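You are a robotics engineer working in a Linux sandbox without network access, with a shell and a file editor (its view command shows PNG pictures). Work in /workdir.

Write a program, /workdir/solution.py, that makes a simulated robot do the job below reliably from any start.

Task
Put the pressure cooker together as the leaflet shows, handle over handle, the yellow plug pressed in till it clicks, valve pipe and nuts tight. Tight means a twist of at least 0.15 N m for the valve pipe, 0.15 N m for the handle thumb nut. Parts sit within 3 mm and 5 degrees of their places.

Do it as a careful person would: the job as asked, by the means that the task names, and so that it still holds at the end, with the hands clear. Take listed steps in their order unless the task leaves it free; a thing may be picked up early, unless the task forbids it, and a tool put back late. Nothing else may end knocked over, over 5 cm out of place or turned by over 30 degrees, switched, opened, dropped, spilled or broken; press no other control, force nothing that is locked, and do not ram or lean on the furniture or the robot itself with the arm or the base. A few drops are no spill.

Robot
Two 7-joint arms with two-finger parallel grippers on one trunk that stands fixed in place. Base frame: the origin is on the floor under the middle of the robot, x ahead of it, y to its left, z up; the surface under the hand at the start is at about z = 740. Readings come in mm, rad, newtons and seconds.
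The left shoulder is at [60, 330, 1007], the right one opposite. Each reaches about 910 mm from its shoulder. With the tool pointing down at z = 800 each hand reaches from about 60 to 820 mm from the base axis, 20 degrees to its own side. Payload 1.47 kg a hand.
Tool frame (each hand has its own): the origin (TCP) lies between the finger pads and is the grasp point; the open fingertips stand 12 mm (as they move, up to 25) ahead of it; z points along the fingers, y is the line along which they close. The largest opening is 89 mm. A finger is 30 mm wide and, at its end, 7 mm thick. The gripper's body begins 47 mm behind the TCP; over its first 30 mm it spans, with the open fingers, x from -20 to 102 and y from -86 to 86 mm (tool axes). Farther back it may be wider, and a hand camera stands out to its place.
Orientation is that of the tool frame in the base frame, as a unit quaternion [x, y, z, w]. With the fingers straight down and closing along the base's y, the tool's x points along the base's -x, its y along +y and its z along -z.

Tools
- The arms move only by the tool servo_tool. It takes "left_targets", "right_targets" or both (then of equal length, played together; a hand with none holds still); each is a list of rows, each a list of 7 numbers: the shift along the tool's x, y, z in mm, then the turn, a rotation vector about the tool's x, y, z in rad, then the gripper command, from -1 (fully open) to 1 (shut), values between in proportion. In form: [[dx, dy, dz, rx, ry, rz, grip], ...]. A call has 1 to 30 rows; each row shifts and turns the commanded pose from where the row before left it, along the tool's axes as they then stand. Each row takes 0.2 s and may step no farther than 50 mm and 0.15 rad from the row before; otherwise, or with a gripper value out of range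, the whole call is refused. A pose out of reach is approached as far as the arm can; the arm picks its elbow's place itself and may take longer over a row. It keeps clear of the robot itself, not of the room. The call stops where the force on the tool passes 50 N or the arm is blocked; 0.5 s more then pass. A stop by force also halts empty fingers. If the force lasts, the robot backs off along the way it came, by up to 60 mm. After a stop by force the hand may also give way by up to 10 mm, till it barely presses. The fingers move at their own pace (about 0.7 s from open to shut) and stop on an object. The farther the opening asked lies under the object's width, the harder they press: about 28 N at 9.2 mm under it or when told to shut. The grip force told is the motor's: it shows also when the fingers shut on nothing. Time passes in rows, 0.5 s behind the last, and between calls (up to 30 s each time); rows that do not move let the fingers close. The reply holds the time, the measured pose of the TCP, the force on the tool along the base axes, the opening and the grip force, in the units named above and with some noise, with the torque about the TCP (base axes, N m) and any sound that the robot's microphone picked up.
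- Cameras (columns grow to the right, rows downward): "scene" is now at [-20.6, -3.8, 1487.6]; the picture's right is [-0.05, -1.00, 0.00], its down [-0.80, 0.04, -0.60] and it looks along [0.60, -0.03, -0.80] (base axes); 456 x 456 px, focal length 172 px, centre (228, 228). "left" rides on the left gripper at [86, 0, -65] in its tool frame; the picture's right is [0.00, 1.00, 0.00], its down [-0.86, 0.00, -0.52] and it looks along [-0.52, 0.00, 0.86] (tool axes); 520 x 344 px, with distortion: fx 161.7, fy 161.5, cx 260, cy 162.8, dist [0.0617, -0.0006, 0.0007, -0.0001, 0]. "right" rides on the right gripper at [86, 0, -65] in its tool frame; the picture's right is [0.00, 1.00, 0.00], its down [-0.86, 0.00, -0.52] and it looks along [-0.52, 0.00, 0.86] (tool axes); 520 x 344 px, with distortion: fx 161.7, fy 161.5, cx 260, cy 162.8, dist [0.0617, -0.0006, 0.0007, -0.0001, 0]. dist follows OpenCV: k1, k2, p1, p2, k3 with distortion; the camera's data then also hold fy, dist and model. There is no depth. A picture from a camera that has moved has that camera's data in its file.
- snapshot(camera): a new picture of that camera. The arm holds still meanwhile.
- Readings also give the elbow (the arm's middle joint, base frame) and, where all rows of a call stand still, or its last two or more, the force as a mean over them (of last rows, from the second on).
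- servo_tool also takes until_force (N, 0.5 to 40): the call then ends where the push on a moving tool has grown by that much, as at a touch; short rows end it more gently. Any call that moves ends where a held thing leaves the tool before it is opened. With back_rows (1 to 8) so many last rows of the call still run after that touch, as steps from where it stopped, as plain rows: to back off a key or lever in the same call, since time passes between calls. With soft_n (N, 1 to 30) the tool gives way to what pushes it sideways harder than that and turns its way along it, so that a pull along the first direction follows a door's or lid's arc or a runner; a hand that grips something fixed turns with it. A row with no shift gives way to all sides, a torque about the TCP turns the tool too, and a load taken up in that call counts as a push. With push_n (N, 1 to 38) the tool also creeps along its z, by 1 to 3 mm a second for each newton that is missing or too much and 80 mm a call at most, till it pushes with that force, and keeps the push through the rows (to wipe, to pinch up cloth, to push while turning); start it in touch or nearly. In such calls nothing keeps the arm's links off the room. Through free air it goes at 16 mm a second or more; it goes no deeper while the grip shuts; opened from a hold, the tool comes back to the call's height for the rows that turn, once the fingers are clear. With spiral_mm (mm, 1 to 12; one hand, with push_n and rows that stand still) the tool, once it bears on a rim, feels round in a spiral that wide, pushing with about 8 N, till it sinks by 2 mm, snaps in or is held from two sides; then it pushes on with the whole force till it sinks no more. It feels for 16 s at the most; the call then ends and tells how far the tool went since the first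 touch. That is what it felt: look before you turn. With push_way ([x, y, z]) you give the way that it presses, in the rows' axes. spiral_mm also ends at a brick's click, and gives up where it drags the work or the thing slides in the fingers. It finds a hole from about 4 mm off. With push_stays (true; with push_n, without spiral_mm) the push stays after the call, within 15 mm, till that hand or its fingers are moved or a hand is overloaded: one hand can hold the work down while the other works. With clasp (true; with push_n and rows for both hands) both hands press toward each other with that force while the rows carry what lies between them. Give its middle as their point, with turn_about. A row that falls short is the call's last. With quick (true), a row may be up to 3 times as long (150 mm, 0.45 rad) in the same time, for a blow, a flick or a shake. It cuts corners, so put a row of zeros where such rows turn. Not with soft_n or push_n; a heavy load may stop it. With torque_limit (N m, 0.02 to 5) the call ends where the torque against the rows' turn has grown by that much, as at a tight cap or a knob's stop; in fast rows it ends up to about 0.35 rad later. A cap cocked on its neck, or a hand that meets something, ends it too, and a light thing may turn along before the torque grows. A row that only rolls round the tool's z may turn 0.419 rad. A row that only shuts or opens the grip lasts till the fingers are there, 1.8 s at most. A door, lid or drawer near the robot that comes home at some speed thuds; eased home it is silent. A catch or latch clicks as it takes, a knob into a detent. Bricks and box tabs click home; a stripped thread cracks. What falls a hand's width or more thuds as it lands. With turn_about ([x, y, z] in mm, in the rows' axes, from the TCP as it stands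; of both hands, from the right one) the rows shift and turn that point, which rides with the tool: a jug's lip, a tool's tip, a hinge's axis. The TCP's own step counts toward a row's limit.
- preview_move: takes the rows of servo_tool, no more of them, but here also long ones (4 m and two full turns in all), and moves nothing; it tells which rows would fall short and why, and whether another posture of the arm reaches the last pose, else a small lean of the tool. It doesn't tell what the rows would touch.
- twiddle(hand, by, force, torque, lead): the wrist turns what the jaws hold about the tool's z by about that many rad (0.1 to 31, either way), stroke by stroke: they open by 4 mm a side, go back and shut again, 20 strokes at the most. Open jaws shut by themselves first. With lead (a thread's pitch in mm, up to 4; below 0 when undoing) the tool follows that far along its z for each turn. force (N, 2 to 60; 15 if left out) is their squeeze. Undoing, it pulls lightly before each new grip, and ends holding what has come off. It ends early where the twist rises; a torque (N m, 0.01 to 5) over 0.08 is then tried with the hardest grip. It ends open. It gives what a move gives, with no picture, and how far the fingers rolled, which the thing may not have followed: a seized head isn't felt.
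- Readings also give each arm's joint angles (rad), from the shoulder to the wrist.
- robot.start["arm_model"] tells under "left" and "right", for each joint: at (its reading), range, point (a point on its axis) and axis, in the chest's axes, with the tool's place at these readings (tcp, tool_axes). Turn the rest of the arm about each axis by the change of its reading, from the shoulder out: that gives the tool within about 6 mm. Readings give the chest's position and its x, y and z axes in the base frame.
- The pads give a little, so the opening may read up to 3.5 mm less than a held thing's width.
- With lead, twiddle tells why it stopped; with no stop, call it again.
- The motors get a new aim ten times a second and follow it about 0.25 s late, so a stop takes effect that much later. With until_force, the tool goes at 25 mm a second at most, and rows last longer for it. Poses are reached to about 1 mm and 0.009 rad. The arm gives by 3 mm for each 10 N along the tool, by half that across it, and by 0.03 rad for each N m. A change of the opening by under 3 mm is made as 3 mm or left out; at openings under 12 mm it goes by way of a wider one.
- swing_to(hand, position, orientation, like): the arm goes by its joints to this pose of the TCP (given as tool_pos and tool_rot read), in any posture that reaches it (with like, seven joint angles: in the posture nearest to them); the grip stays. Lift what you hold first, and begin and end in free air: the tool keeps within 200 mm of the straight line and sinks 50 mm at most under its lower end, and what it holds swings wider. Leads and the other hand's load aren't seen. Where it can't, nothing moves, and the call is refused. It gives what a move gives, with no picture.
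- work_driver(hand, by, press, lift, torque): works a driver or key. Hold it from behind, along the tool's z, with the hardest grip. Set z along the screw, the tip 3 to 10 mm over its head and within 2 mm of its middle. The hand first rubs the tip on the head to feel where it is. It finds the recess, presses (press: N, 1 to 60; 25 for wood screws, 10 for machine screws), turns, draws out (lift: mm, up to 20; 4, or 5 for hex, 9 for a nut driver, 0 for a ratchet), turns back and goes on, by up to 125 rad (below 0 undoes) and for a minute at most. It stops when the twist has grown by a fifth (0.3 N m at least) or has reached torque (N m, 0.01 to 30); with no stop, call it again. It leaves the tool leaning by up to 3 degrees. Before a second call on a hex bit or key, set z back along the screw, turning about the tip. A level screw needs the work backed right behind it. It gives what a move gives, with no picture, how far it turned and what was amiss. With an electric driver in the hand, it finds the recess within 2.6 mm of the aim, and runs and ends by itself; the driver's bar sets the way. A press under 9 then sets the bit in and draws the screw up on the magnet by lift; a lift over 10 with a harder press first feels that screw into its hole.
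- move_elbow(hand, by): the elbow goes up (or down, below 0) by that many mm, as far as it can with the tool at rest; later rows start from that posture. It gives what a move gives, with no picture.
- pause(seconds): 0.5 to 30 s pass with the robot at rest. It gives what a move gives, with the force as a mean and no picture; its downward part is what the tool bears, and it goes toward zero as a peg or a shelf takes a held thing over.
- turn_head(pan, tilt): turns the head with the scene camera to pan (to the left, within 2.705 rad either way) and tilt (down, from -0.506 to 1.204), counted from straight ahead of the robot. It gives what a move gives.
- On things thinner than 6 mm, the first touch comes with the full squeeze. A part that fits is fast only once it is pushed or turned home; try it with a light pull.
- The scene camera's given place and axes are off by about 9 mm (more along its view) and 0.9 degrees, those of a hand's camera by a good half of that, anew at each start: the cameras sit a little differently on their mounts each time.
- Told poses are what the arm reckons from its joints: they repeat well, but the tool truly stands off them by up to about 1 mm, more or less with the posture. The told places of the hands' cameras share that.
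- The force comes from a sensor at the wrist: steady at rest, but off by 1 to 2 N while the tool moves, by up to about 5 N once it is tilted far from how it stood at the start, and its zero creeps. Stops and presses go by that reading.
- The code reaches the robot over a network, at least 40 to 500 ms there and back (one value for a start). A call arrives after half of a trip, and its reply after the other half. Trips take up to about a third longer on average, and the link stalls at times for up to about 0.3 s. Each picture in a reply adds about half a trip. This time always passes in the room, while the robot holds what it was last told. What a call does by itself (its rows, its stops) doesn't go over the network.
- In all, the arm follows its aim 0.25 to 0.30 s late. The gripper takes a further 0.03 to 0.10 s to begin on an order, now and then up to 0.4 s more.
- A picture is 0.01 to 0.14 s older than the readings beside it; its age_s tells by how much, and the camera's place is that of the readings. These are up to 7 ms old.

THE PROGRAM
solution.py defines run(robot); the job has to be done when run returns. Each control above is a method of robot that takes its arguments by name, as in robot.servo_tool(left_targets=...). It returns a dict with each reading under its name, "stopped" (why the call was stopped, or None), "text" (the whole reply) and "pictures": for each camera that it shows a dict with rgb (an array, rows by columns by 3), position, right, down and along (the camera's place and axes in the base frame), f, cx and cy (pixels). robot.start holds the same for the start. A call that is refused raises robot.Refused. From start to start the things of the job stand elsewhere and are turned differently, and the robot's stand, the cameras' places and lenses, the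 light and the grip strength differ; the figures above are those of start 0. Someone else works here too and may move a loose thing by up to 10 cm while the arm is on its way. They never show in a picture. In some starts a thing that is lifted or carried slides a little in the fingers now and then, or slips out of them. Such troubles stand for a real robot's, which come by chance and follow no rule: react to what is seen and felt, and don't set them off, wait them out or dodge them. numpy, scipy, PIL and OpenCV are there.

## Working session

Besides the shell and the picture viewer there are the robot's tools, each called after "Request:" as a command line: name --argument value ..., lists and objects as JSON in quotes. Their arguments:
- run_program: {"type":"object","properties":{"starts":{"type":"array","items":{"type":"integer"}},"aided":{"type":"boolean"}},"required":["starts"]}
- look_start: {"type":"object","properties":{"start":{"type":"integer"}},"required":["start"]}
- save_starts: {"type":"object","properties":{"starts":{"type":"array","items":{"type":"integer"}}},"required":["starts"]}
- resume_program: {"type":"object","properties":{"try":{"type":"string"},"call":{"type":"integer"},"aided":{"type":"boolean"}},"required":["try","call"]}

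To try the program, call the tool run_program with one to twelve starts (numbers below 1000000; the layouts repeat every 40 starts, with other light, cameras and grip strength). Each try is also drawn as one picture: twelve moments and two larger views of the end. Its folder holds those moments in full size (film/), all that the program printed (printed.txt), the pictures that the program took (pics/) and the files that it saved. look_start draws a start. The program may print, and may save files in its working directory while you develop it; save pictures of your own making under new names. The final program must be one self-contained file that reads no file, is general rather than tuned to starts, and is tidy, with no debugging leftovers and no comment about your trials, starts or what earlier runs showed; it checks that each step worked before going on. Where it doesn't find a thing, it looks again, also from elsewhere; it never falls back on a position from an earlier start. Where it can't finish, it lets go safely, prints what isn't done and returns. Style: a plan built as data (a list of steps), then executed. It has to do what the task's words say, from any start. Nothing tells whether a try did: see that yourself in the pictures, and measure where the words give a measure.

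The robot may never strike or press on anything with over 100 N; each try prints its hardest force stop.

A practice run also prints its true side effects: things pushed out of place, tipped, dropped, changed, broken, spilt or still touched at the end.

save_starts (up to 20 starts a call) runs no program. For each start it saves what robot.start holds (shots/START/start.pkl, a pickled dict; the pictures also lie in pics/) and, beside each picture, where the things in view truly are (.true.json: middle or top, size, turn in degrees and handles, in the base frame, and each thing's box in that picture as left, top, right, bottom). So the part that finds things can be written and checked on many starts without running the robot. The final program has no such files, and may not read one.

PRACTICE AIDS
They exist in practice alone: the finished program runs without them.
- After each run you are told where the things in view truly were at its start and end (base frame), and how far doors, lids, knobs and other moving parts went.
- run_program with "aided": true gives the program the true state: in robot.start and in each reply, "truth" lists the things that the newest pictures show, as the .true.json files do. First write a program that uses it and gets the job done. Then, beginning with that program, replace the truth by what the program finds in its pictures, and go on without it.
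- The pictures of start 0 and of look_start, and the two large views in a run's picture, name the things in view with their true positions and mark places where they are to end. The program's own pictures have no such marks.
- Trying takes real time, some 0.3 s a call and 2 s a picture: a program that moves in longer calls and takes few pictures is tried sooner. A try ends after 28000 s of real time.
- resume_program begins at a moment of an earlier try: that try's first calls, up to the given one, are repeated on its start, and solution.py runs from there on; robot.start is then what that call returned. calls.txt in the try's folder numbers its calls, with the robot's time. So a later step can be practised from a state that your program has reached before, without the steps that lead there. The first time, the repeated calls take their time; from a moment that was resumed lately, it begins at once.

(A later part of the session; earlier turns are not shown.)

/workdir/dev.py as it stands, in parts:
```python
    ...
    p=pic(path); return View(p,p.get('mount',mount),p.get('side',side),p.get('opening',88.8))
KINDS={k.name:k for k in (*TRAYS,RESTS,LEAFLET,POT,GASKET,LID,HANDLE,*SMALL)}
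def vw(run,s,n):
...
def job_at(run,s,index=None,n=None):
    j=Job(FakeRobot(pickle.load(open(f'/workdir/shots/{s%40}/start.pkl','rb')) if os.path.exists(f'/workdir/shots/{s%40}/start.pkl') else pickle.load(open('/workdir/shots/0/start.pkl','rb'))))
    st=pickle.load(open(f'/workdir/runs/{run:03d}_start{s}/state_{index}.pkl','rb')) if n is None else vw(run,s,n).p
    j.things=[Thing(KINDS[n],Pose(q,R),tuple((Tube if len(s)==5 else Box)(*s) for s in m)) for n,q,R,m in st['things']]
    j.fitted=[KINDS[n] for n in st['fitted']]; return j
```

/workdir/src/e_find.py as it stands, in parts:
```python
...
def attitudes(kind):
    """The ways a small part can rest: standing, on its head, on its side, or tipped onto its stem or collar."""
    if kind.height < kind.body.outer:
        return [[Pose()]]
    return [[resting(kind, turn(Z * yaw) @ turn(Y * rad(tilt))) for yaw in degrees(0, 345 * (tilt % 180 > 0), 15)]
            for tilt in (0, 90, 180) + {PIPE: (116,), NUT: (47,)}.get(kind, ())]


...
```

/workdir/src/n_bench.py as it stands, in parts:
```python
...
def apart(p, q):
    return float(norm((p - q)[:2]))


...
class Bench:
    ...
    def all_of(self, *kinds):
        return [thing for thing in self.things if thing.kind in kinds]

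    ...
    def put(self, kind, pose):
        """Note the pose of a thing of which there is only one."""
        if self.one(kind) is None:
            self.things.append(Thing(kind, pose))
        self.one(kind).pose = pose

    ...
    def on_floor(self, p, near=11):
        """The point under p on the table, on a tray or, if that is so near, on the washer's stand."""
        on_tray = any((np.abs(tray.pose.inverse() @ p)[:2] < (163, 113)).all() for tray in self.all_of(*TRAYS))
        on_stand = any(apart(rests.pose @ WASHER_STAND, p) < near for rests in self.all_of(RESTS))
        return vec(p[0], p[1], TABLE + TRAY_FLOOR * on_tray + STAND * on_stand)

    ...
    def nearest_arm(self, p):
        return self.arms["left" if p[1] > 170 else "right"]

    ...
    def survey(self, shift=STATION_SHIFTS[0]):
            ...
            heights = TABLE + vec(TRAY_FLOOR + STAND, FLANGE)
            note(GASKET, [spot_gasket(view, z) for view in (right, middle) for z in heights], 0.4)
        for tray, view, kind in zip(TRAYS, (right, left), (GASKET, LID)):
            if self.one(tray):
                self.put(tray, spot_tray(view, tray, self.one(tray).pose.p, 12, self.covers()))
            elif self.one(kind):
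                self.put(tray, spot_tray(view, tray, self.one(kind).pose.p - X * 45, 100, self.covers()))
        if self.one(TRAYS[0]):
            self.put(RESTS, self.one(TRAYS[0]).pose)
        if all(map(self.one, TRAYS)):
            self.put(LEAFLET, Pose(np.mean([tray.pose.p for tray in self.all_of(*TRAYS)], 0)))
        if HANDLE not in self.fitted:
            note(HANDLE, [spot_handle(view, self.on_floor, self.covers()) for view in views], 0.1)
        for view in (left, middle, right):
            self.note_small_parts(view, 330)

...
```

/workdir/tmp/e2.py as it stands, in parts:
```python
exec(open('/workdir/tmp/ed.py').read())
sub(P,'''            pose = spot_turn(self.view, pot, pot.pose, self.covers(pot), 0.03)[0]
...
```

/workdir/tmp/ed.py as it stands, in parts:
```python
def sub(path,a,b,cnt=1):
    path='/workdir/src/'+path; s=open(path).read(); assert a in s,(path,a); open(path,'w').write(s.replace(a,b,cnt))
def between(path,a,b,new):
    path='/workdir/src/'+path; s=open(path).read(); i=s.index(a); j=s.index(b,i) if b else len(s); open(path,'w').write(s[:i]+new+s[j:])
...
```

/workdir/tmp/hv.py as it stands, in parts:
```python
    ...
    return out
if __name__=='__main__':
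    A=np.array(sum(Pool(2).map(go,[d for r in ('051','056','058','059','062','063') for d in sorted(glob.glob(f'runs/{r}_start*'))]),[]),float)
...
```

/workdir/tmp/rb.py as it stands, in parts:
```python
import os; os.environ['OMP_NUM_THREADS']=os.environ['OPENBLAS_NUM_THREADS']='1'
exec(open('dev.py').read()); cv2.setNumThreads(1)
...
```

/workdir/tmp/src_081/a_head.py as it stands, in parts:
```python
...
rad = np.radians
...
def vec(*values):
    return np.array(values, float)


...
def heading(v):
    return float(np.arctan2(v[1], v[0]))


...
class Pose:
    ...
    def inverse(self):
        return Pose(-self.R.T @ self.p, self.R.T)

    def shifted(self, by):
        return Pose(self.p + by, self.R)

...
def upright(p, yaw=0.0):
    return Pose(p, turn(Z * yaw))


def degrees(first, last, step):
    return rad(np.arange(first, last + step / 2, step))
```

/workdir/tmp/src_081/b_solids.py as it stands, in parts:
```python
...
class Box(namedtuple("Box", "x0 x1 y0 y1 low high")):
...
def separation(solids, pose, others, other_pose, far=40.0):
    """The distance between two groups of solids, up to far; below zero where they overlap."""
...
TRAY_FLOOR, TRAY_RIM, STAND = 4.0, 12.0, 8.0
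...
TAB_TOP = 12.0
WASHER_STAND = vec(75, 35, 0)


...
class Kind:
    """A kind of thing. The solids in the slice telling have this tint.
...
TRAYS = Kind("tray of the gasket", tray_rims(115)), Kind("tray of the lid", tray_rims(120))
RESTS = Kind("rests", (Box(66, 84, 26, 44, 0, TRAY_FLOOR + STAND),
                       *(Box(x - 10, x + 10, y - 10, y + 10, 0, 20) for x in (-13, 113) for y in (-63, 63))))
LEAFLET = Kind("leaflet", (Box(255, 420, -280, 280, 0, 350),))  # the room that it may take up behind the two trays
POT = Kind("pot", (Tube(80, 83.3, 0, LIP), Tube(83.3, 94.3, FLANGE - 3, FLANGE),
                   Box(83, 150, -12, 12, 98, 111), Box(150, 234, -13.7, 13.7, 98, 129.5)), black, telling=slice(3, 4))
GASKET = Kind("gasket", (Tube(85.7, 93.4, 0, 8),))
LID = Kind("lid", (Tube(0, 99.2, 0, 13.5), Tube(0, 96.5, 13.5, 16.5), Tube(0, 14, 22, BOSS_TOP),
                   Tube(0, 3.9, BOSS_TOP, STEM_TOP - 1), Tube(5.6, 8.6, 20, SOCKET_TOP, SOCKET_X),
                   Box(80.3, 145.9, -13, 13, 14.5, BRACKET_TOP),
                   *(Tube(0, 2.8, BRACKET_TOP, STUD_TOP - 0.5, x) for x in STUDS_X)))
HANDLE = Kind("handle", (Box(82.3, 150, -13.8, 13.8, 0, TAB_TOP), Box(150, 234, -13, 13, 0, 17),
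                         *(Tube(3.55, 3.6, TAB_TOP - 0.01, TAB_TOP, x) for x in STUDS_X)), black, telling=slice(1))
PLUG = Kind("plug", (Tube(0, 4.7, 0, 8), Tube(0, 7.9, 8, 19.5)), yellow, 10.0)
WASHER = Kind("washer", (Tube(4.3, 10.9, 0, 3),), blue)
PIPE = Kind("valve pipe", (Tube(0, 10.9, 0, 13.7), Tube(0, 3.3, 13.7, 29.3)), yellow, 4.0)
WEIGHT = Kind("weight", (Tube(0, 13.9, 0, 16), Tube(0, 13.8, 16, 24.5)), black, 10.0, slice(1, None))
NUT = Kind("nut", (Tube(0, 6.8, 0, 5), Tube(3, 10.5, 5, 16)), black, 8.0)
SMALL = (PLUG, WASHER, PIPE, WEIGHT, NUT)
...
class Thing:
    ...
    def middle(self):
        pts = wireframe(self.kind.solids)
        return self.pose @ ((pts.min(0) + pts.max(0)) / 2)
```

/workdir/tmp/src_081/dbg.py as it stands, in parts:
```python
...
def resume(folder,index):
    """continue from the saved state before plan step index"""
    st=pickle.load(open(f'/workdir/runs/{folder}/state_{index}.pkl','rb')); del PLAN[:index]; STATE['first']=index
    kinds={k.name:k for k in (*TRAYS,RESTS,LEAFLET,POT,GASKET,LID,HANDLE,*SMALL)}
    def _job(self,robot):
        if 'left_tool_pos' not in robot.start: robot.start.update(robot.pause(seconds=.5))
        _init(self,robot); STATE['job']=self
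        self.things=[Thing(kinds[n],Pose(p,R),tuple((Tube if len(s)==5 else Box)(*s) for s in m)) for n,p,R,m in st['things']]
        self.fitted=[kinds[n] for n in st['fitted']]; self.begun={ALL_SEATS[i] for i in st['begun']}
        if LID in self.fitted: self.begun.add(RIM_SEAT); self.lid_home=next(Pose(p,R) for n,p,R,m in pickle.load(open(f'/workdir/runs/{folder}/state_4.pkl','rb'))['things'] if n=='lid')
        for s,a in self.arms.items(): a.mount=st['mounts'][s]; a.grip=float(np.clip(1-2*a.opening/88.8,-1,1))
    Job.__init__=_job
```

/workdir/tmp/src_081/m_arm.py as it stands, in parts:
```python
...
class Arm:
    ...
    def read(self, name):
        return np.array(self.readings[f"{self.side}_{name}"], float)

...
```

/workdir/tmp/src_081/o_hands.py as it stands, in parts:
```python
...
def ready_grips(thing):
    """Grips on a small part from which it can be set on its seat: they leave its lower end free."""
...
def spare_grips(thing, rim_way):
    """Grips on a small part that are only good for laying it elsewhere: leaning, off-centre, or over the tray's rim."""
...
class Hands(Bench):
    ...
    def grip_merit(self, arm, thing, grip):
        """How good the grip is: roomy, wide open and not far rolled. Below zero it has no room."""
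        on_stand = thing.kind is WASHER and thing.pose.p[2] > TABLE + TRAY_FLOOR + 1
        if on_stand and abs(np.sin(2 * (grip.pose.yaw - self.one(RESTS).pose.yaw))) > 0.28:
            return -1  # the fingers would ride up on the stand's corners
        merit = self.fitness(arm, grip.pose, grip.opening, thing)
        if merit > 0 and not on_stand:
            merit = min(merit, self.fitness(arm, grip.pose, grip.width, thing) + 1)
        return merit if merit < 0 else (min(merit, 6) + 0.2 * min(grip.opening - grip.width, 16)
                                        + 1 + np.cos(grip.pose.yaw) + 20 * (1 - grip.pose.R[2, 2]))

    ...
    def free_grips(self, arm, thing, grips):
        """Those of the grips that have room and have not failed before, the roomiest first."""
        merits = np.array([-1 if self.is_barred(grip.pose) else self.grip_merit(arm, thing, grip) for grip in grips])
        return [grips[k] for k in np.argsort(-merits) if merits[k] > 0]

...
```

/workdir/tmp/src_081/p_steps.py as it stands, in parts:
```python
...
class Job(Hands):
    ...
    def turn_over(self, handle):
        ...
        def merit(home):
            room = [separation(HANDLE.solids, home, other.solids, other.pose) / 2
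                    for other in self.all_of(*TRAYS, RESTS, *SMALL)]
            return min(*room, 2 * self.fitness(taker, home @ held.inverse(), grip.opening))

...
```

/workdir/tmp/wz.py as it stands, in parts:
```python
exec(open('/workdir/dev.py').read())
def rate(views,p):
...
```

```bash
cd /workdir && ls runs/081_start167/pics | wc -l && ls runs/081_start167/pics | sed -n '60,90p' && cp tmp/m.png tmp/m_prev.png; nproc; sed -n 1,80p src/c_view.py
```

```text
458
1049_right.png
1053_right.json
1053_right.png
1058_right.json
1058_right.png
106_right.json
106_right.png
1076_right.json
1076_right.png
1081_right.json
1081_right.png
1085_right.json
1085_right.png
1089_right.json
1089_right.png
1094_right.json
1094_right.png
109_right.json
109_right.png
1109_right.json
1109_right.png
1113_right.json
1113_right.png
1117_right.json
1117_right.png
1121_right.json
1121_right.png
1126_right.json
1126_right.png
1146_left.json
1146_left.png
2


# ---------------------------------------------------------------- pictures

def sample(image, uv, how=cv2.INTER_LINEAR):
    """The image's values at the pixel places uv, of any shape; zero outside."""
    flat = np.nan_to_num(uv, nan=-99).astype(np.float32).reshape(-1, 2)
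    count = len(flat)
    flat = np.concatenate([flat, np.zeros((-count % 1024, 2), np.float32)]).reshape(-1, 1024, 2)
    got = cv2.remap(image, flat, None, how)
    return got.reshape(-1, *image.shape[2:])[:count].reshape(*uv.shape[:-1], *image.shape[2:])


class View:
    """One picture with its camera. mount corrects the told pose of the camera."""

    def __init__(self, picture, mount=np.zeros(6), side=None, opening=FULL_OPENING):
        axes = np.stack([picture[key] for key in ("right", "down", "along")], 1)
        self.told = Pose(picture["position"], Rotation.from_matrix(axes).as_matrix())
        self.camera = self.told.nudged(mount)
        self.focal = vec(picture["f"], picture.get("fy", picture["f"]))
        self.centre = vec(picture["cx"], picture["cy"]) - 0.5
        self.dist = picture.get("dist", np.zeros(5))
        self.rgb = picture["rgb"].astype(np.float32)
        self.grounds, self.masks = {}, {}
        self.tool = self.told @ CAMERAS[side].inverse() if side else None
        self.covers = [(hand_solids(opening, 2.0), self.tool)] if side else []

    def shows(self, pts, covers=()):
        """Which points lie in the picture, with neither the hand nor one of the covers before them."""
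        uv = np.nan_to_num(self.project(pts), nan=-1)
        seen = ((uv > 3) & (uv < np.array(self.rgb.shape[1::-1]) - 4)).all(-1)
        for solids, pose in (*self.covers, *covers):
            seen &= ~hidden(solids, pose, pts, self.camera.p)
        return seen

    def project(self, pts):
        """The pixel places of the points; not a number for those behind the camera."""
        local = self.camera.inverse() @ pts
        depth = np.where(local[..., 2] > 5, local[..., 2], np.nan)
        x, y = local[..., 0] / depth, local[..., 1] / depth
        k1, k2, p1, p2, k3 = self.dist
        r2 = np.minimum(x * x + y * y, 8)
        k = 1 + r2 * (k1 + r2 * (k2 + r2 * k3))
        bent = np.stack([x * k + 2 * p1 * x * y + p2 * (r2 + 2 * x * x),
                         y * k + 2 * p2 * x * y + p1 * (r2 + 2 * y * y)], -1)
        return bent * self.focal + self.centre

    def outline(self, solids, pose, covers=()):
        """The edges of the solids at pose that show here: points and tangents in their own frame."""
        eye = pose.inverse() @ self.camera.p
        pts, tangents = map(np.concatenate, zip(*[edge for solid in solids for edge in solid.edges(eye)]))
        seen = self.shows(pose @ pts, [(solids, pose), *covers])
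        return pts[seen], tangents[seen]

    def sparse_outline(self, solids, pose, covers, count):
        """The outline thinned to count points at most, and a weight that falls to zero as little of it shows."""
        pts, tangents = self.outline(solids, pose, covers)
        weight = (len(pts) >= 10) * len(pts) / (len(pts) + 0.08 * len(wireframe(solids)))
        return pts[::1 + len(pts) // count], tangents[::1 + len(pts) // count], weight

    def normals(self, pose, pts, tangents):
        """Where the points of an outline lie in the picture, and its normals there."""
        uv = self.project(pose @ pts)
        along = unit(self.project(pose @ (pts + 0.2 * tangents)) - uv)
        return uv, along[..., ::-1] * (1, -1)

    def snap(self, uv, normals, reach):
        """The clearest edge along each normal within reach pixels: its offset and its strength."""
        offsets = np.arange(-reach - 0.5, reach + 0.51, 0.25)
        across = uv[:, None] + normals[:, None] * offsets[:, None]
        side = normals[:, None, ::-1] * (0.7, -0.7)
        profile = sum(sample(self.rgb, across + k * side, cv2.INTER_CUBIC) for k in (-1, 0, 1)) / 3
        slope = norm(profile[:, 4:] - profile[:, :-4], axis=-1)
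        offsets = offsets[2:-2]
        peaks = (slope[:, 1:-1] >= slope[:, :-2]) & (slope[:, 1:-1] > slope[:, 2:])
        merit = peaks * np.sqrt(slope[:, 1:-1]) * np.exp(-0.5 * (offsets[1:-1] / reach) ** 2)
        best, rows = merit.argmax(1) + 1, np.arange(len(uv))
        a, b, c = (slope[rows, best + k] for k in (-1, 0, 1))
        fine = np.clip(0.5 * (a - c) / np.minimum(a - 2 * b + c, -1e-6), -0.5, 0.5)
```

View /workdir/tmp/m.png

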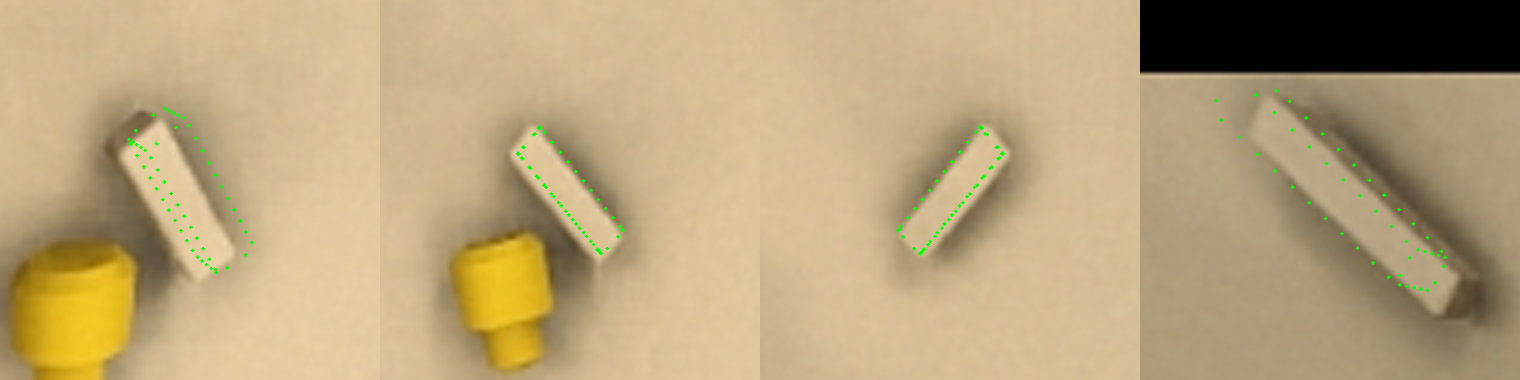

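```bash
cd /workdir && cat tmp/sp3.py; ls runs | grep -E "^0(7[1-9]|80)" | head -40; for d in runs/07*_start* runs/080*; do [ -f $d/state_6.pkl ] && echo $d; done | head -30
```

```text
exec(open('dev.py').read())
# re-identify every logged pair of views of a nut, against the truth
import re
from collections import Counter
C=Counter()
for run in map(int,sys.argv[1:]):
  for d in sorted(glob.glob(f'runs/{run:03d}_start*')):
    s=int(d.split('start')[1]); L=open(d+'/log.txt').read().split('\n')
    for i,l in enumerate(L):
        if 'identify nut' in l and 'look #' in L[i-1] and 'look #' not in L[i-2]:
            n=int(re.search(r'#(\d+)',L[i-1])[1]); c=vec(*map(float,re.findall(r'-?\d+\.?\d*',l.split('[')[-1])))
            vs=[vw(run,s,n-1),vw(run,s,n)]; j=job_at(run,s,n=n)
            t=min(vs[0].truth,key=lambda t:norm(vec(*t['centre'])-c))
            r=identify(vs,j.on_floor(c),black); k=(t['name'][-6:],round(t['tilt']/5)*5,r.kind.name,round(np.degrees(r.pose.tilt)))
            C[k]+=1
            if abs(k[1]-k[3])>6: print(run,s,n,k)
print(C)
071_start152
072_start87
073_start87
074_start87
075_start87
076_start87
077_start87
078_start152
078_start155
078_start156
078_start157
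078_start158
078_start159
078_start160
078_start161
078_start162
078_start163
078_start164
078_start165
079_start155
079_start159
079_start165
080_start155
runs/079_start155
runs/079_start159
runs/079_start165
```

```bash
cd /workdir && cat > tmp/e1.py <<'EOF'
exec(open('tmp/ed.py').read())
between(B,'RESTS = Kind(','LEAFLET = Kind(','''PLINTH = Kind("stand of the washer", (Box(66, 84, 26, 44, 0, TRAY_FLOOR + STAND),))
RIBS = Kind("ribs under the gasket", tuple(Box(*xs, *ys, 0, TRAY_FLOOR + STAND) for ends in ((-100, -79), (79, 100))
                                           for xs, ys in ((ends, (-3, 3)), ((-3, 3), ends))))
''')
sub(B,'WASHER_STAND = vec(75, 35, 0)','WASHER_STAND = vec(75, 35, 0)\nRIB_CROSS = upright((50, 0, 0), rad(45))')
sub(N,'apart(rests.pose @ WASHER_STAND, p) < near for rests in self.all_of(RESTS)','apart(plinth.middle, p) < near for plinth in self.all_of(PLINTH)')
sub(B,'WASHER_STAND = vec(75, 35, 0)\n','')
sub(N,'            self.put(RESTS, self.one(TRAYS[0]).pose)\n','            self.put(PLINTH, self.one(TRAYS[0]).pose)\n            self.put(RIBS, self.one(TRAYS[0]).pose @ RIB_CROSS)\n')
sub(H,'self.one(RESTS)','self.one(PLINTH)')
sub(P,'*TRAYS, RESTS, *SMALL','*TRAYS, PLINTH, RIBS, *SMALL')
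sub('dbg.py','*TRAYS,RESTS,','*TRAYS,PLINTH,RIBS,')
EOF
python3 tmp/e1.py; grep -n "WASHER_STAND\|RESTS" src/*.py
python3 - <<'EOF'
s=open('/workdir/dev.py').read()
s=s.replace("KINDS={k.name:k for k in (*TRAYS,RESTS,LEAFLET,POT,GASKET,LID,HANDLE,*SMALL)}","KINDS={k.name:k for k in (*TRAYS,PLINTH,RIBS,LEAFLET,POT,GASKET,LID,HANDLE,*SMALL)}; KINDS['rests']=PLINTH")
s=s.replace("    j.fitted=[KINDS[n] for n in st['fitted']]; return j","    if j.one(TRAYS[0]): j.put(RIBS,j.one(TRAYS[0]).pose@RIB_CROSS)\n    j.fitted=[KINDS[n] for n in st['fitted']]; return j")
open('/workdir/dev.py','w').write(s)
EOF
cat > tmp/mc.py <<'EOF'
import os; os.environ['OMP_NUM_THREADS']=os.environ['OPENBLAS_NUM_THREADS']='1'
exec(open('dev.py').read()); cv2.setNumThreads(1)
from collections import Counter
from multiprocessing import Pool
OLD=Kind('old',tuple(Box(x - 10, x + 10, y - 10, y + 10, 0, 20) for x in (-13, 113) for y in (-63, 63)))
STATES=[(int(d.split('/')[1][:3]),int(d.split('start')[1].split('/')[0])) for d in sorted(glob.glob('runs/06[46]_start*/state_6.pkl')+glob.glob('runs/079_start*/state_6.pkl'))]
def case(seed,mode):
    rng=np.random.default_rng(seed); j=job_at(*STATES[rng.integers(len(STATES))],6)
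    kind=[PLUG,PIPE,WEIGHT,NUT,WASHER][seed%5]; t=j.one(kind)
    if t is None: return None
    tray=j.one(TRAYS[0]); at=attitudes(kind); gi=rng.choice(len(at),p=np.array([3,4,1,3][:len(at)])/sum([3,4,1,3][:len(at)]))
    target={'rib':RIBS,'rim':TRAYS[0],'stand':PLINTH,'any':None}[mode]
    while True:
        pose=tray.pose@upright((rng.uniform(-160,160),rng.uniform(-110,110),TRAY_FLOOR),rng.uniform(0,6.3))@at[gi][0]
        if target and not 0<separation(kind.solids,pose,target.solids,j.one(target).pose)<4: continue
        if all(separation(kind.solids,pose,o.solids,o.pose)>0 for o in j.things if o is not t): break
    t.pose=pose
    return j,t,gi
def one(a):
    seed,mode,old=a; c=case(seed,mode)
    if c is None: return None
    j,t,gi=c
    if old: j.things.remove(j.one(RIBS)); j.put(OLD,j.one(TRAYS[0]).pose)
    arm=j.nearest_arm(t.middle)
    def how():
        if j.free_grips(arm,t,ready_grips(t)): return 'ready'
        if j.free_grips(arm,t,spare_grips(t,j.one(TRAYS[0]).pose.yaw)): return 'spare'
    r=how()
    if r is None:
        j.things=[o for o in j.things if o is t or o.kind not in SMALL]; r='neigh' if how() else 'NONE'
    return t.kind.name,int(gi),r,seed
if __name__=='__main__':
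    n=int(sys.argv[1])
    for mode in sys.argv[2].split(','):
        for old in map(int,sys.argv[3].split(',')):
            R=[r for r in Pool(2).map(one,[(s,mode,old) for s in range(n)]) if r]
            print(mode,'old' if old else 'new',dict(Counter(r[2] for r in R)),sorted(Counter(r[:2] for r in R if r[2]=='NONE').items()),[r[3] for r in R if r[2]=='NONE'][:20],flush=True)
EOF
ls runs/06[46]_start*/state_6.pkl | wc -l; time python3 tmp/mc.py 60 rib,rim,stand 1,0
```

```text
0
rib old {'spare': 23, 'ready': 10, 'NONE': 13, 'neigh': 2} [(('nut', 1), 1), (('nut', 2), 2), (('plug', 0), 1), (('plug', 1), 4), (('washer', 0), 2), (('weight', 1), 1), (('weight', 2), 2)] [7, 10, 12, 18, 19, 20, 23, 33, 35, 40, 42, 54, 55]
rib new {'ready': 17, 'spare': 29, 'NONE': 2} [(('plug', 1), 1), (('washer', 0), 1)] [54, 55]
rim old {'ready': 12, 'spare': 24, 'NONE': 9, 'neigh': 3} [(('nut', 2), 1), (('plug', 1), 2), (('washer', 0), 6)] [9, 14, 23, 24, 34, 35, 40, 54, 59]
rim new {'ready': 12, 'spare': 25, 'NONE': 8, 'neigh': 3} [(('nut', 2), 1), (('plug', 1), 2), (('washer', 0), 5)] [9, 14, 23, 34, 35, 40, 54, 59]
stand old {'spare': 28, 'ready': 15, 'NONE': 5} [(('nut', 2), 1), (('plug', 1), 2), (('washer', 0), 2)] [23, 45, 54, 55, 59]
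stand new {'spare': 29, 'ready': 16, 'NONE': 2, 'neigh': 1} [(('nut', 2), 1), (('washer', 0), 1)] [23, 54]ls: cannot access 'runs/06[46]_start*/state_6.pkl': No such file or directory

real	0m34.564s
user	1m4.871s
sys	0m0.267s
```

```bash
cd /workdir && cat src/m_arm.py; cat tmp/x1.py; cat tmp/x_st2.py; ls runs | head -3; ls runs | wc -l; for d in runs/*; do [ -f $d/state_6.pkl ] && echo -n "$(basename $d) "; done
```

```text
# ---------------------------------------------------------------- arms

DOWN = np.diag([-1.0, 1.0, -1.0])
STIFFNESS = 1.5
SHOULDERS = {"left": vec(60, 330, 1007), "right": vec(60, -330, 1007)}


class Trouble(Exception):
    """A step did not go as it should."""


def pointing_down(yaw, lean=0.0):
    """Tool axes with the camera looking toward yaw, and the fingers down but swung by lean to the camera's side."""
    return turn(Z * yaw) @ DOWN @ turn(Y * lean)


def camera_at(eye, yaw, lean=0.0):
    """The tool pose that puts the camera at eye."""
    axes = pointing_down(yaw, lean)
    return Pose(eye - axes @ CAMERAS["right"].p, axes)


class Arm:
    """One arm: its readings, the pose last commanded, and moves in base coordinates."""

    def __init__(self, robot, readings, side):
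        self.robot, self.readings, self.side = robot, readings, side
        self.shoulder, self.sense = SHOULDERS[side], 1 if side == "right" else -1
        self.aim, self.grip = self.tool, -1.0
        self.mount, self.clicks = np.zeros(6), 0

    def read(self, name):
        return np.array(self.readings[f"{self.side}_{name}"], float)

    @property
    def tool(self):
        return Pose(self.read("tool_pos"), Rotation.from_quat(self.read("tool_rot")).as_matrix())

    @property
    def opening(self):
        return float(self.read("gripper_width"))

    def call(self, name, **options):
        """Use one of the robot's controls, and keep the readings of its reply."""
        try:
            reply = getattr(self.robot, name)(**options)
        except self.robot.Refused as refusal:
            raise Trouble(f"the robot refused: {refusal}")
        self.readings.update(reply)
        self.clicks += "snap" in str(reply.get("heard"))
        return reply

    def bearing(self, p):
        return heading(p - self.shoulder)

    def roll(self, pose):
        """The last joint's angle at this pose, from the middle of its range, with the elbow up."""
        return wrap(self.bearing(pose.p) - heading(pose.R[:, 1]) - np.pi / 2)

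    def slack(self, pose):
        """How far the arm is from being stretched out at this pose."""
        axis = pose.R[:, 2]
        wrist = pose.p - 247 * axis - self.shoulder
        return 648 - norm(wrist - 76 * unit(wrist - axis * (wrist @ axis)))

    def within_reach(self, pose):
        """The pose, drawn in toward the shoulder if the arm would be stretched out there."""
        inward = -toward(self.bearing(pose.p))
        poses = [pose.shifted(inward * by) for by in range(0, 200, 5)]
        return next((near for near in poses if self.slack(near) > 5), pose)

    def is_at(self, pose):
        off = pose.inverse() @ self.tool
        return norm(off.p) < 5 and norm(rotvec(off.R)) < 0.06

    def is_plain(self):
        """Whether the elbow is up and the wrist is bent the usual way."""
        joints = self.read("joint angles")
        return max(abs(self.sense * joints[0] - self.bearing(self.tool.p)), abs(joints[4])) < 1.5 and joints[5] > 0

    def way_between(self, start, goal, step):
        """Poses along the straight way to goal, rolling the way that the last joint allows."""
        normal = np.cross(start.R[:, 2], goal.R[:, 2])
        swing = unit(normal) * np.arctan2(norm(normal), start.R[:, 2] @ goal.R[:, 2])
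        twist = heading((start.R.T @ turn(-swing) @ goal.R)[:, 0])
        plain = start.R[2, 2] < -0.85 and self.is_plain()
        joint = self.sense * self.read("joint angles")[6] if plain else self.roll(start)
        wanted = self.roll(goal) - joint - wrap(self.bearing(goal.p) - self.bearing(start.p))
        twist = wanted + wrap(twist - wanted)
        count = int(np.ceil(max(norm(goal.p - start.p) / step, np.hypot(norm(swing), twist) / 0.14, 1)))
        return [Pose(start.p + s * (goal.p - start.p), turn(s * swing) @ start.R @ turn(Z * s * twist))
                for s in np.arange(1, count + 1) / count]

    def follow(self, poses, **options):
        """Go through the poses, one row each. Returns the last reply."""
        for first in range(0, len(poses), 30):
            rows = []
            for pose in poses[first:first + 30]:
                change, self.aim = self.aim.inverse() @ pose, pose
                rows.append([float(v) for v in (*change.p, *rotvec(change.R), self.grip)])
            reply = self.call("servo_tool", **{f"{self.side}_targets": rows}, **options)
            if reply["stopped"] or not (options or self.is_at(self.aim)):
                self.aim = self.tool
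                break
            off = self.aim.inverse() @ self.tool
            self.aim = self.tool if options else self.aim.nudged(0.25 * np.r_[off.p, rotvec(off.R)])
        return reply

    def approach(self, *goals, step=45.0):
        """Go through free air by way of the goals, as far as the arm reaches."""
        poses = [self.aim]
        for goal in goals:
            poses += self.way_between(poses[-1], goal, step)
        stopped = self.follow(poses[1:])["stopped"]
        if stopped:
            raise Trouble(f"the {self.side} arm did not get through: {stopped}")

    def move(self, *goals, step=45.0):
        self.approach(*goals, step=step)
        if not self.is_at(goals[-1]):
            raise Trouble(f"the {self.side} arm fell short")

    def swing(self, goal):
        """Go to goal by the joints, into the plain posture with the elbow up. Tells whether there was a way."""
        like = vec(self.sense * self.bearing(goal.p), 0, 0, 1.9, 0, 1.3, self.sense * self.roll(goal))
        self.approach(self.aim.shifted(Z * 60))
        try:
            self.call("swing_to", hand=self.side, position=self.within_reach(goal.shifted(Z * 60)).p.tolist(),
                      orientation=Rotation.from_matrix(goal.R).as_quat().tolist(), like=like.tolist())
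        except Trouble:
            return False
        self.aim = self.tool
        self.approach(goal)
        return True

    def set_opening(self, opening):
        self.grip = float(np.clip(1 - 2 * opening / FULL_OPENING, -1, 1))
        return self.follow([self.aim])

    def settle(self, goal, within=0.4):
        """Go to goal, and correct a few times for what the arm stays off it sideways."""
        self.move(goal)
        for _ in range(4):
            off = (goal.p - self.tool.p) * (1, 1, 0)
            if norm(off) < within:
                break
            self.follow([self.aim.shifted(0.8 * off)])

    def touch(self, way, force, step=1.5):
        """Go along way till the push has grown by force. Tells whether it has."""
        reply = self.follow(self.way_between(self.aim, self.aim.shifted(way), step), until_force=force)
        return bool(reply["stopped"])

    def spin(self, angle, step, **options):
        """Roll about the tool's z, by step in each row."""
        angles = np.linspace(0, angle, int(np.ceil(abs(angle) / step)) + 1)[1:]
        return self.follow([self.aim @ upright(np.zeros(3), angle) for angle in angles], **options)

    def creep(self, angle):
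        """Roll by one small step. Returns the torque on the tool about the vertical."""
        self.spin(angle, angle)
        return self.read("wrist_torque")[2]

    def ease(self):
        """Take off the push that a pressing call has left."""
        for _ in range(4):
            push = self.read("force")[2]
            if push < 1.5:
                break
            self.follow([self.aim.shifted(Z * push / STIFFNESS)])
        self.aim = self.tool

    def rest(self):
        """Let the arm come to rest."""
        self.call("pause", seconds=0.5)

    def twist(self):
        """The torque on the tool about the vertical, as a mean of a few readings."""
        torques = []
        for _ in range(3):
            self.rest()
            torques.append(self.read("wrist_torque")[2])
        return float(np.mean(torques))

    def look(self):
        """A view from the hand, once it has come to rest."""
        self.rest()
        picture = self.robot.snapshot(camera=self.side)["pictures"][self.side]
        return View(picture, self.mount, self.side, self.opening)
del PLAN[10:]
resume('068_start87',17)
def stress(job):
    arm=job.arms['right']
    def cen(t,d):
        y=np.radians(t['yaw']); return np.array(t['centre'][:2])-d*np.array([np.cos(y),np.sin(y)])
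    def truth():
        t={x['name']:x for x in job.arms['right'].robot.snapshot(camera='scene')['truth']}
        p,l=t.get('small pressure cooker pot'),t.get('small pressure cooker lid')
        if not (p and l): return list(t)
        R=P0.R[:2,:2].T
        return f"pot {R@(cen(p,70.3)-P0.p[:2])} y{p['yaw']:.0f} lid {R@(cen(l,23.4)-P0.p[:2])} y{l['yaw']:.0f} t{l['tilt']:.0f} {l['foot_top_z']}"
    lid=job.find(LID,arm); P0=lid.pose
    grip=min([Grip(lid.pose@tips_at(Z * 26, pointing_down(yaw), 27.9), 56, 27.9) for yaw in (0, np.pi)],key=lambda g:abs(arm.roll(g.pose)))
    job.take(arm,lid,grip); T0=arm.tool; arm.rest()
    print('held',arm.opening,arm.read('force'),truth())
    for q in [(0,0,1.2),(8,0,1.2),(6,0,1.2),(4,0,1.2),(2,0,1.2),(0,0,1.2),(0,0,2.5),(8,0,2.5),(10,0,2.5),(8,0,2.5),(6,0,2.5),(4,0,2.5),(4,0,0)]:
        arm.settle(T0.shifted(P0.R@vec(*q)),0.6); arm.rest()
        print(q,P0.R.T@(arm.tool.p-T0.p),'F',P0.R.T@arm.read('force'),truth())
    job.let_go(arm,56)
PLAN[:]=[("stress",stress),PLAN[-1]]
004_start5
005_start5
006_start0
255
027_start3 027_start4 028_start13 028_start3 028_start7 032_start13 032_start3 032_start30 032_start5 033_start13 033_start22 033_start3 033_start30 033_start35 033_start7 035_start0 035_start11 035_start12 035_start14 035_start17 035_start2 035_start21 035_start31 035_start35 035_start36 035_start7 035_start8 037_start1 037_start10 037_start11 037_start12 037_start15 037_start16 037_start17 037_start21 037_start4 037_start6 037_start7 037_start9 044_start12 044_start17 044_start18 044_start19 044_start20 044_start23 044_start24 044_start25 044_start26 044_start27 044_start28 051_start12 051_start20 051_start24 051_start25 051_start29 051_start32 051_start33 051_start34 051_start37 051_start39 051_start5 056_start11 056_start12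 056_start13 056_start2 056_start20 056_start22 056_start31 056_start32 056_start33 056_start36 056_start38 056_start5 058_start110 058_start115 058_start80 058_start81 058_start82 058_start83 058_start86 058_start88 058_start89 058_start90 058_start94 059_start101 059_start103 059_start113 059_start116 059_start84 059_start87 059_start91 059_start95 059_start96 059_start97 059_start98 059_start99 062_start115 062_start116 062_start13 062_start20 062_start24 062_start37 062_start87 062_start91 063_start20 068_start116 068_start132 068_start138 068_start141 068_start20 068_start87 079_start155 079_start159 079_start165 
```

```bash
cd /workdir && sed -i "s#runs/06\[46\]_start\*/state_6.pkl#runs/0[56][2389]_start*/state_6.pkl#" tmp/mc.py && cat > tmp/mc2.py <<'EOF'
src=open('tmp/mc.py').read().split("if __name__")[0]; exec(src)
def det(a):
    r=one(a)
    if not r or r[2]!='NONE': return r and r[2]
    j,t,gi=case(a[0],a[1]); tray=j.one(TRAYS[0]).pose; q=tray.inverse()@t.middle; arm=j.nearest_arm(t.middle)
    blockers=[]
    allt=[o for o in j.things if o is t or o.kind not in SMALL]
    for o in allt:
        if o is t: continue
        keep=o.pose; 
        g=ready_grips(t)+spare_grips(t,tray.yaw); o.pose=o.pose.shifted(Z*-900); j.things=allt
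        if j.free_grips(arm,t,g): blockers.append(o.kind.name)
        o.pose=keep
    print(a[1],a[0],t.kind.name,gi,q.round(),'axis',round(np.degrees(heading((tray.inverse()@t.pose).R[:,2]))),'world',t.middle.round(),blockers,flush=True)
    return 'NONE'
if __name__=='__main__':
    print(len(STATES))
    for mode in sys.argv[2].split(','): print(mode,Counter(Pool(2).map(det,[(s,mode,0) for s in range(int(sys.argv[1]))])))
EOF
time python3 tmp/mc2.py 200 rib,rim,stand,any
```

```text
41
rib 4 washer 0 [137. -71.   6.] axis 0 world [ 803. -409.  746.] []
rib 54 washer 0 [107.  41.   6.] axis 0 world [ 769. -164.  746.] ['stand of the washer']
rib 55 plug 1 [122.  52.  12.] axis -114 world [ 737. -339.  752.] ['ribs under the gasket']
rib 79 washer 0 [136.  68.   6.] axis 0 world [ 802. -264.  746.] []
rib 88 nut 2 [133. -70.  12.] axis -58 world [ 745. -452.  752.] []
rib 109 washer 0 [123.  50.   6.] axis 0 world [ 784. -236.  746.] ['ribs under the gasket']
rib 95 plug 2 [ -7. -74.  14.] axis -79 world [ 606. -310.  754.] ['ribs under the gasket']
rib 110 plug 1 [119. -47.  12.] axis -100 world [ 733. -333.  752.] ['ribs under the gasket']
rib 114 washer 0 [126. -86.   6.] axis 0 world [ 791. -418.  746.] []
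rib 149 washer 0 [108.  78.   6.] axis 0 world [ 770. -127.  746.] []
rib Counter({'ready': 74, 'spare': 73, None: 43, 'NONE': 10})
rim 9 washer 0 [-39. -98.   6.] axis 0 world [ 572. -386.  746.] ['tray of the gasket', 'ribs under the gasket']
rim 32 weight 1 [-145.   93.   18.] axis -120 world [ 464. -142.  758.] []
rim 14 washer 0 [-151.   94.    6.] axis 0 world [ 514. -239.  746.] ['tray of the gasket']
rim 33 nut 1 [-65.  95.  14.] axis 146 world [ 544. -140.  754.] []
rim 23 nut 2 [148. -78.  12.] axis 30 world [ 762. -411.  752.] ['tray of the gasket']
rim 54 washer 0 [144. 100.   6.] axis 0 world [ 807. -105.  746.] []
rim 34 washer 0 [-3. 97.  6.] axis 0 world [ 609. -265.  746.] ['tray of the gasket', 'ribs under the gasket']
rim 35 plug 1 [139.  98.  12.] axis 35 world [ 805. -234.  752.] ['tray of the gasket']
rim 59 washer 0 [ 3. 98.  6.] axis 0 world [ 614. -184.  746.] ['tray of the gasket', 'ribs under the gasket']
rim 40 plug 1 [141. -97.  12.] axis -111 world [ 756. -429.  752.] ['tray of the gasket', 'ribs under the gasket']
rim 65 plug 1 [-152.   98.   12.] axis 179 world [ 513. -187.  752.] ['tray of the gasket']
rim 79 washer 0 [145. -97.   6.] axis 0 world [ 810. -430.  746.] []
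rim 90 plug 1 [-100.  101.   12.] axis -14 world [ 510. -133.  752.] ['tray of the gasket']
rim 105 plug 2 [-151.   25.   14.] axis 151 world [ 464. -357.  754.] ['tray of the gasket']
rim 95 plug 2 [ -33. -103.   14.] axis 30 world [ 580. -339.  754.] ['tray of the gasket']
rim 129 washer 0 [ 149. -100.    6.] axis 0 world [ 806. -386.  746.] []
rim 114 washer 0 [-134.   98.    6.] axis 0 world [ 531. -235.  746.] ['tray of the gasket']
rim 150 plug 2 [ 25. 104.  14.] axis -112 world [ 639. -289.  754.] ['tray of the gasket']
rim 144 washer 0 [-137.   97.    6.] axis 0 world [ 525. -109.  746.] []
rim 164 washer 0 [149.   8.   6.] axis 0 world [ 809. -279.  746.] []
rim 149 washer 0 [-115.  100.    6.] axis 0 world [ 547. -107.  746.] []
rim 179 washer 0 [148. -82.   6.] axis 0 world [ 753. -333.  746.] ['tray of the gasket']
rim 188 nut 2 [-9. 99. 12.] axis -69 world [ 602. -190.  752.] ['tray of the gasket']
rim 189 washer 0 [-142.  -98.    6.] axis 0 world [ 520. -435.  746.] ['tray of the gasket']
rim Counter({'spare': 96, None: 43, 'ready': 36, 'NONE': 24, 'neigh': 1})
stand 23 nut 2 [81. 55. 12.] axis -99 world [ 696. -277.  752.] ['stand of the washer', 'ribs under the gasket']
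stand 54 washer 0 [77. 55.  6.] axis 0 world [ 740. -150.  746.] ['stand of the washer', 'ribs under the gasket']
stand 59 washer 0 [98. 39.  6.] axis 0 world [ 709. -243.  746.] ['stand of the washer', 'ribs under the gasket']
stand 88 nut 2 [81. 58. 12.] axis 9 world [ 693. -325.  752.] ['stand of the washer', 'ribs under the gasket']
stand 95 plug 2 [56. 31. 14.] axis 62 world [ 669. -204.  754.] ['stand of the washer']
stand 69 washer 0 [84. 58.  6.] axis 0 world [ 695. -306.  746.] ['stand of the washer', 'ribs under the gasket']
stand 105 plug 2 [92. 49. 14.] axis -73 world [ 707. -333.  754.] ['stand of the washer', 'ribs under the gasket']
stand 149 washer 0 [97. 39.  6.] axis 0 world [ 760. -166.  746.] ['stand of the washer', 'ribs under the gasket']
stand 169 washer 0 [95. 42.  6.] axis 0 world [ 761. -290.  746.] ['stand of the washer', 'ribs under the gasket']
stand Counter({'spare': 75, 'ready': 71, None: 43, 'NONE': 9, 'neigh': 2})
any 35 plug 1 [139.  98.  12.] axis 35 world [ 805. -234.  752.] ['tray of the gasket']
any 53 nut 2 [-54.  95.  12.] axis 38 world [ 556. -139.  752.] ['tray of the gasket']
any 40 plug 1 [141. -97.  12.] axis -111 world [ 756. -429.  752.] ['tray of the gasket', 'ribs under the gasket']
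any 44 washer 0 [-28.  97.   6.] axis 0 world [ 589. -189.  746.] ['tray of the gasket', 'ribs under the gasket']
any 129 washer 0 [127.  86.   6.] axis 0 world [ 790. -200.  746.] []
any 179 washer 0 [148. -82.   6.] axis 0 world [ 753. -333.  746.] ['tray of the gasket']
any Counter({'ready': 88, 'spare': 61, None: 43, 'NONE': 6, 'neigh': 2})
real	1m25.205s
user	2m37.804s
sys	0m0.333s
```

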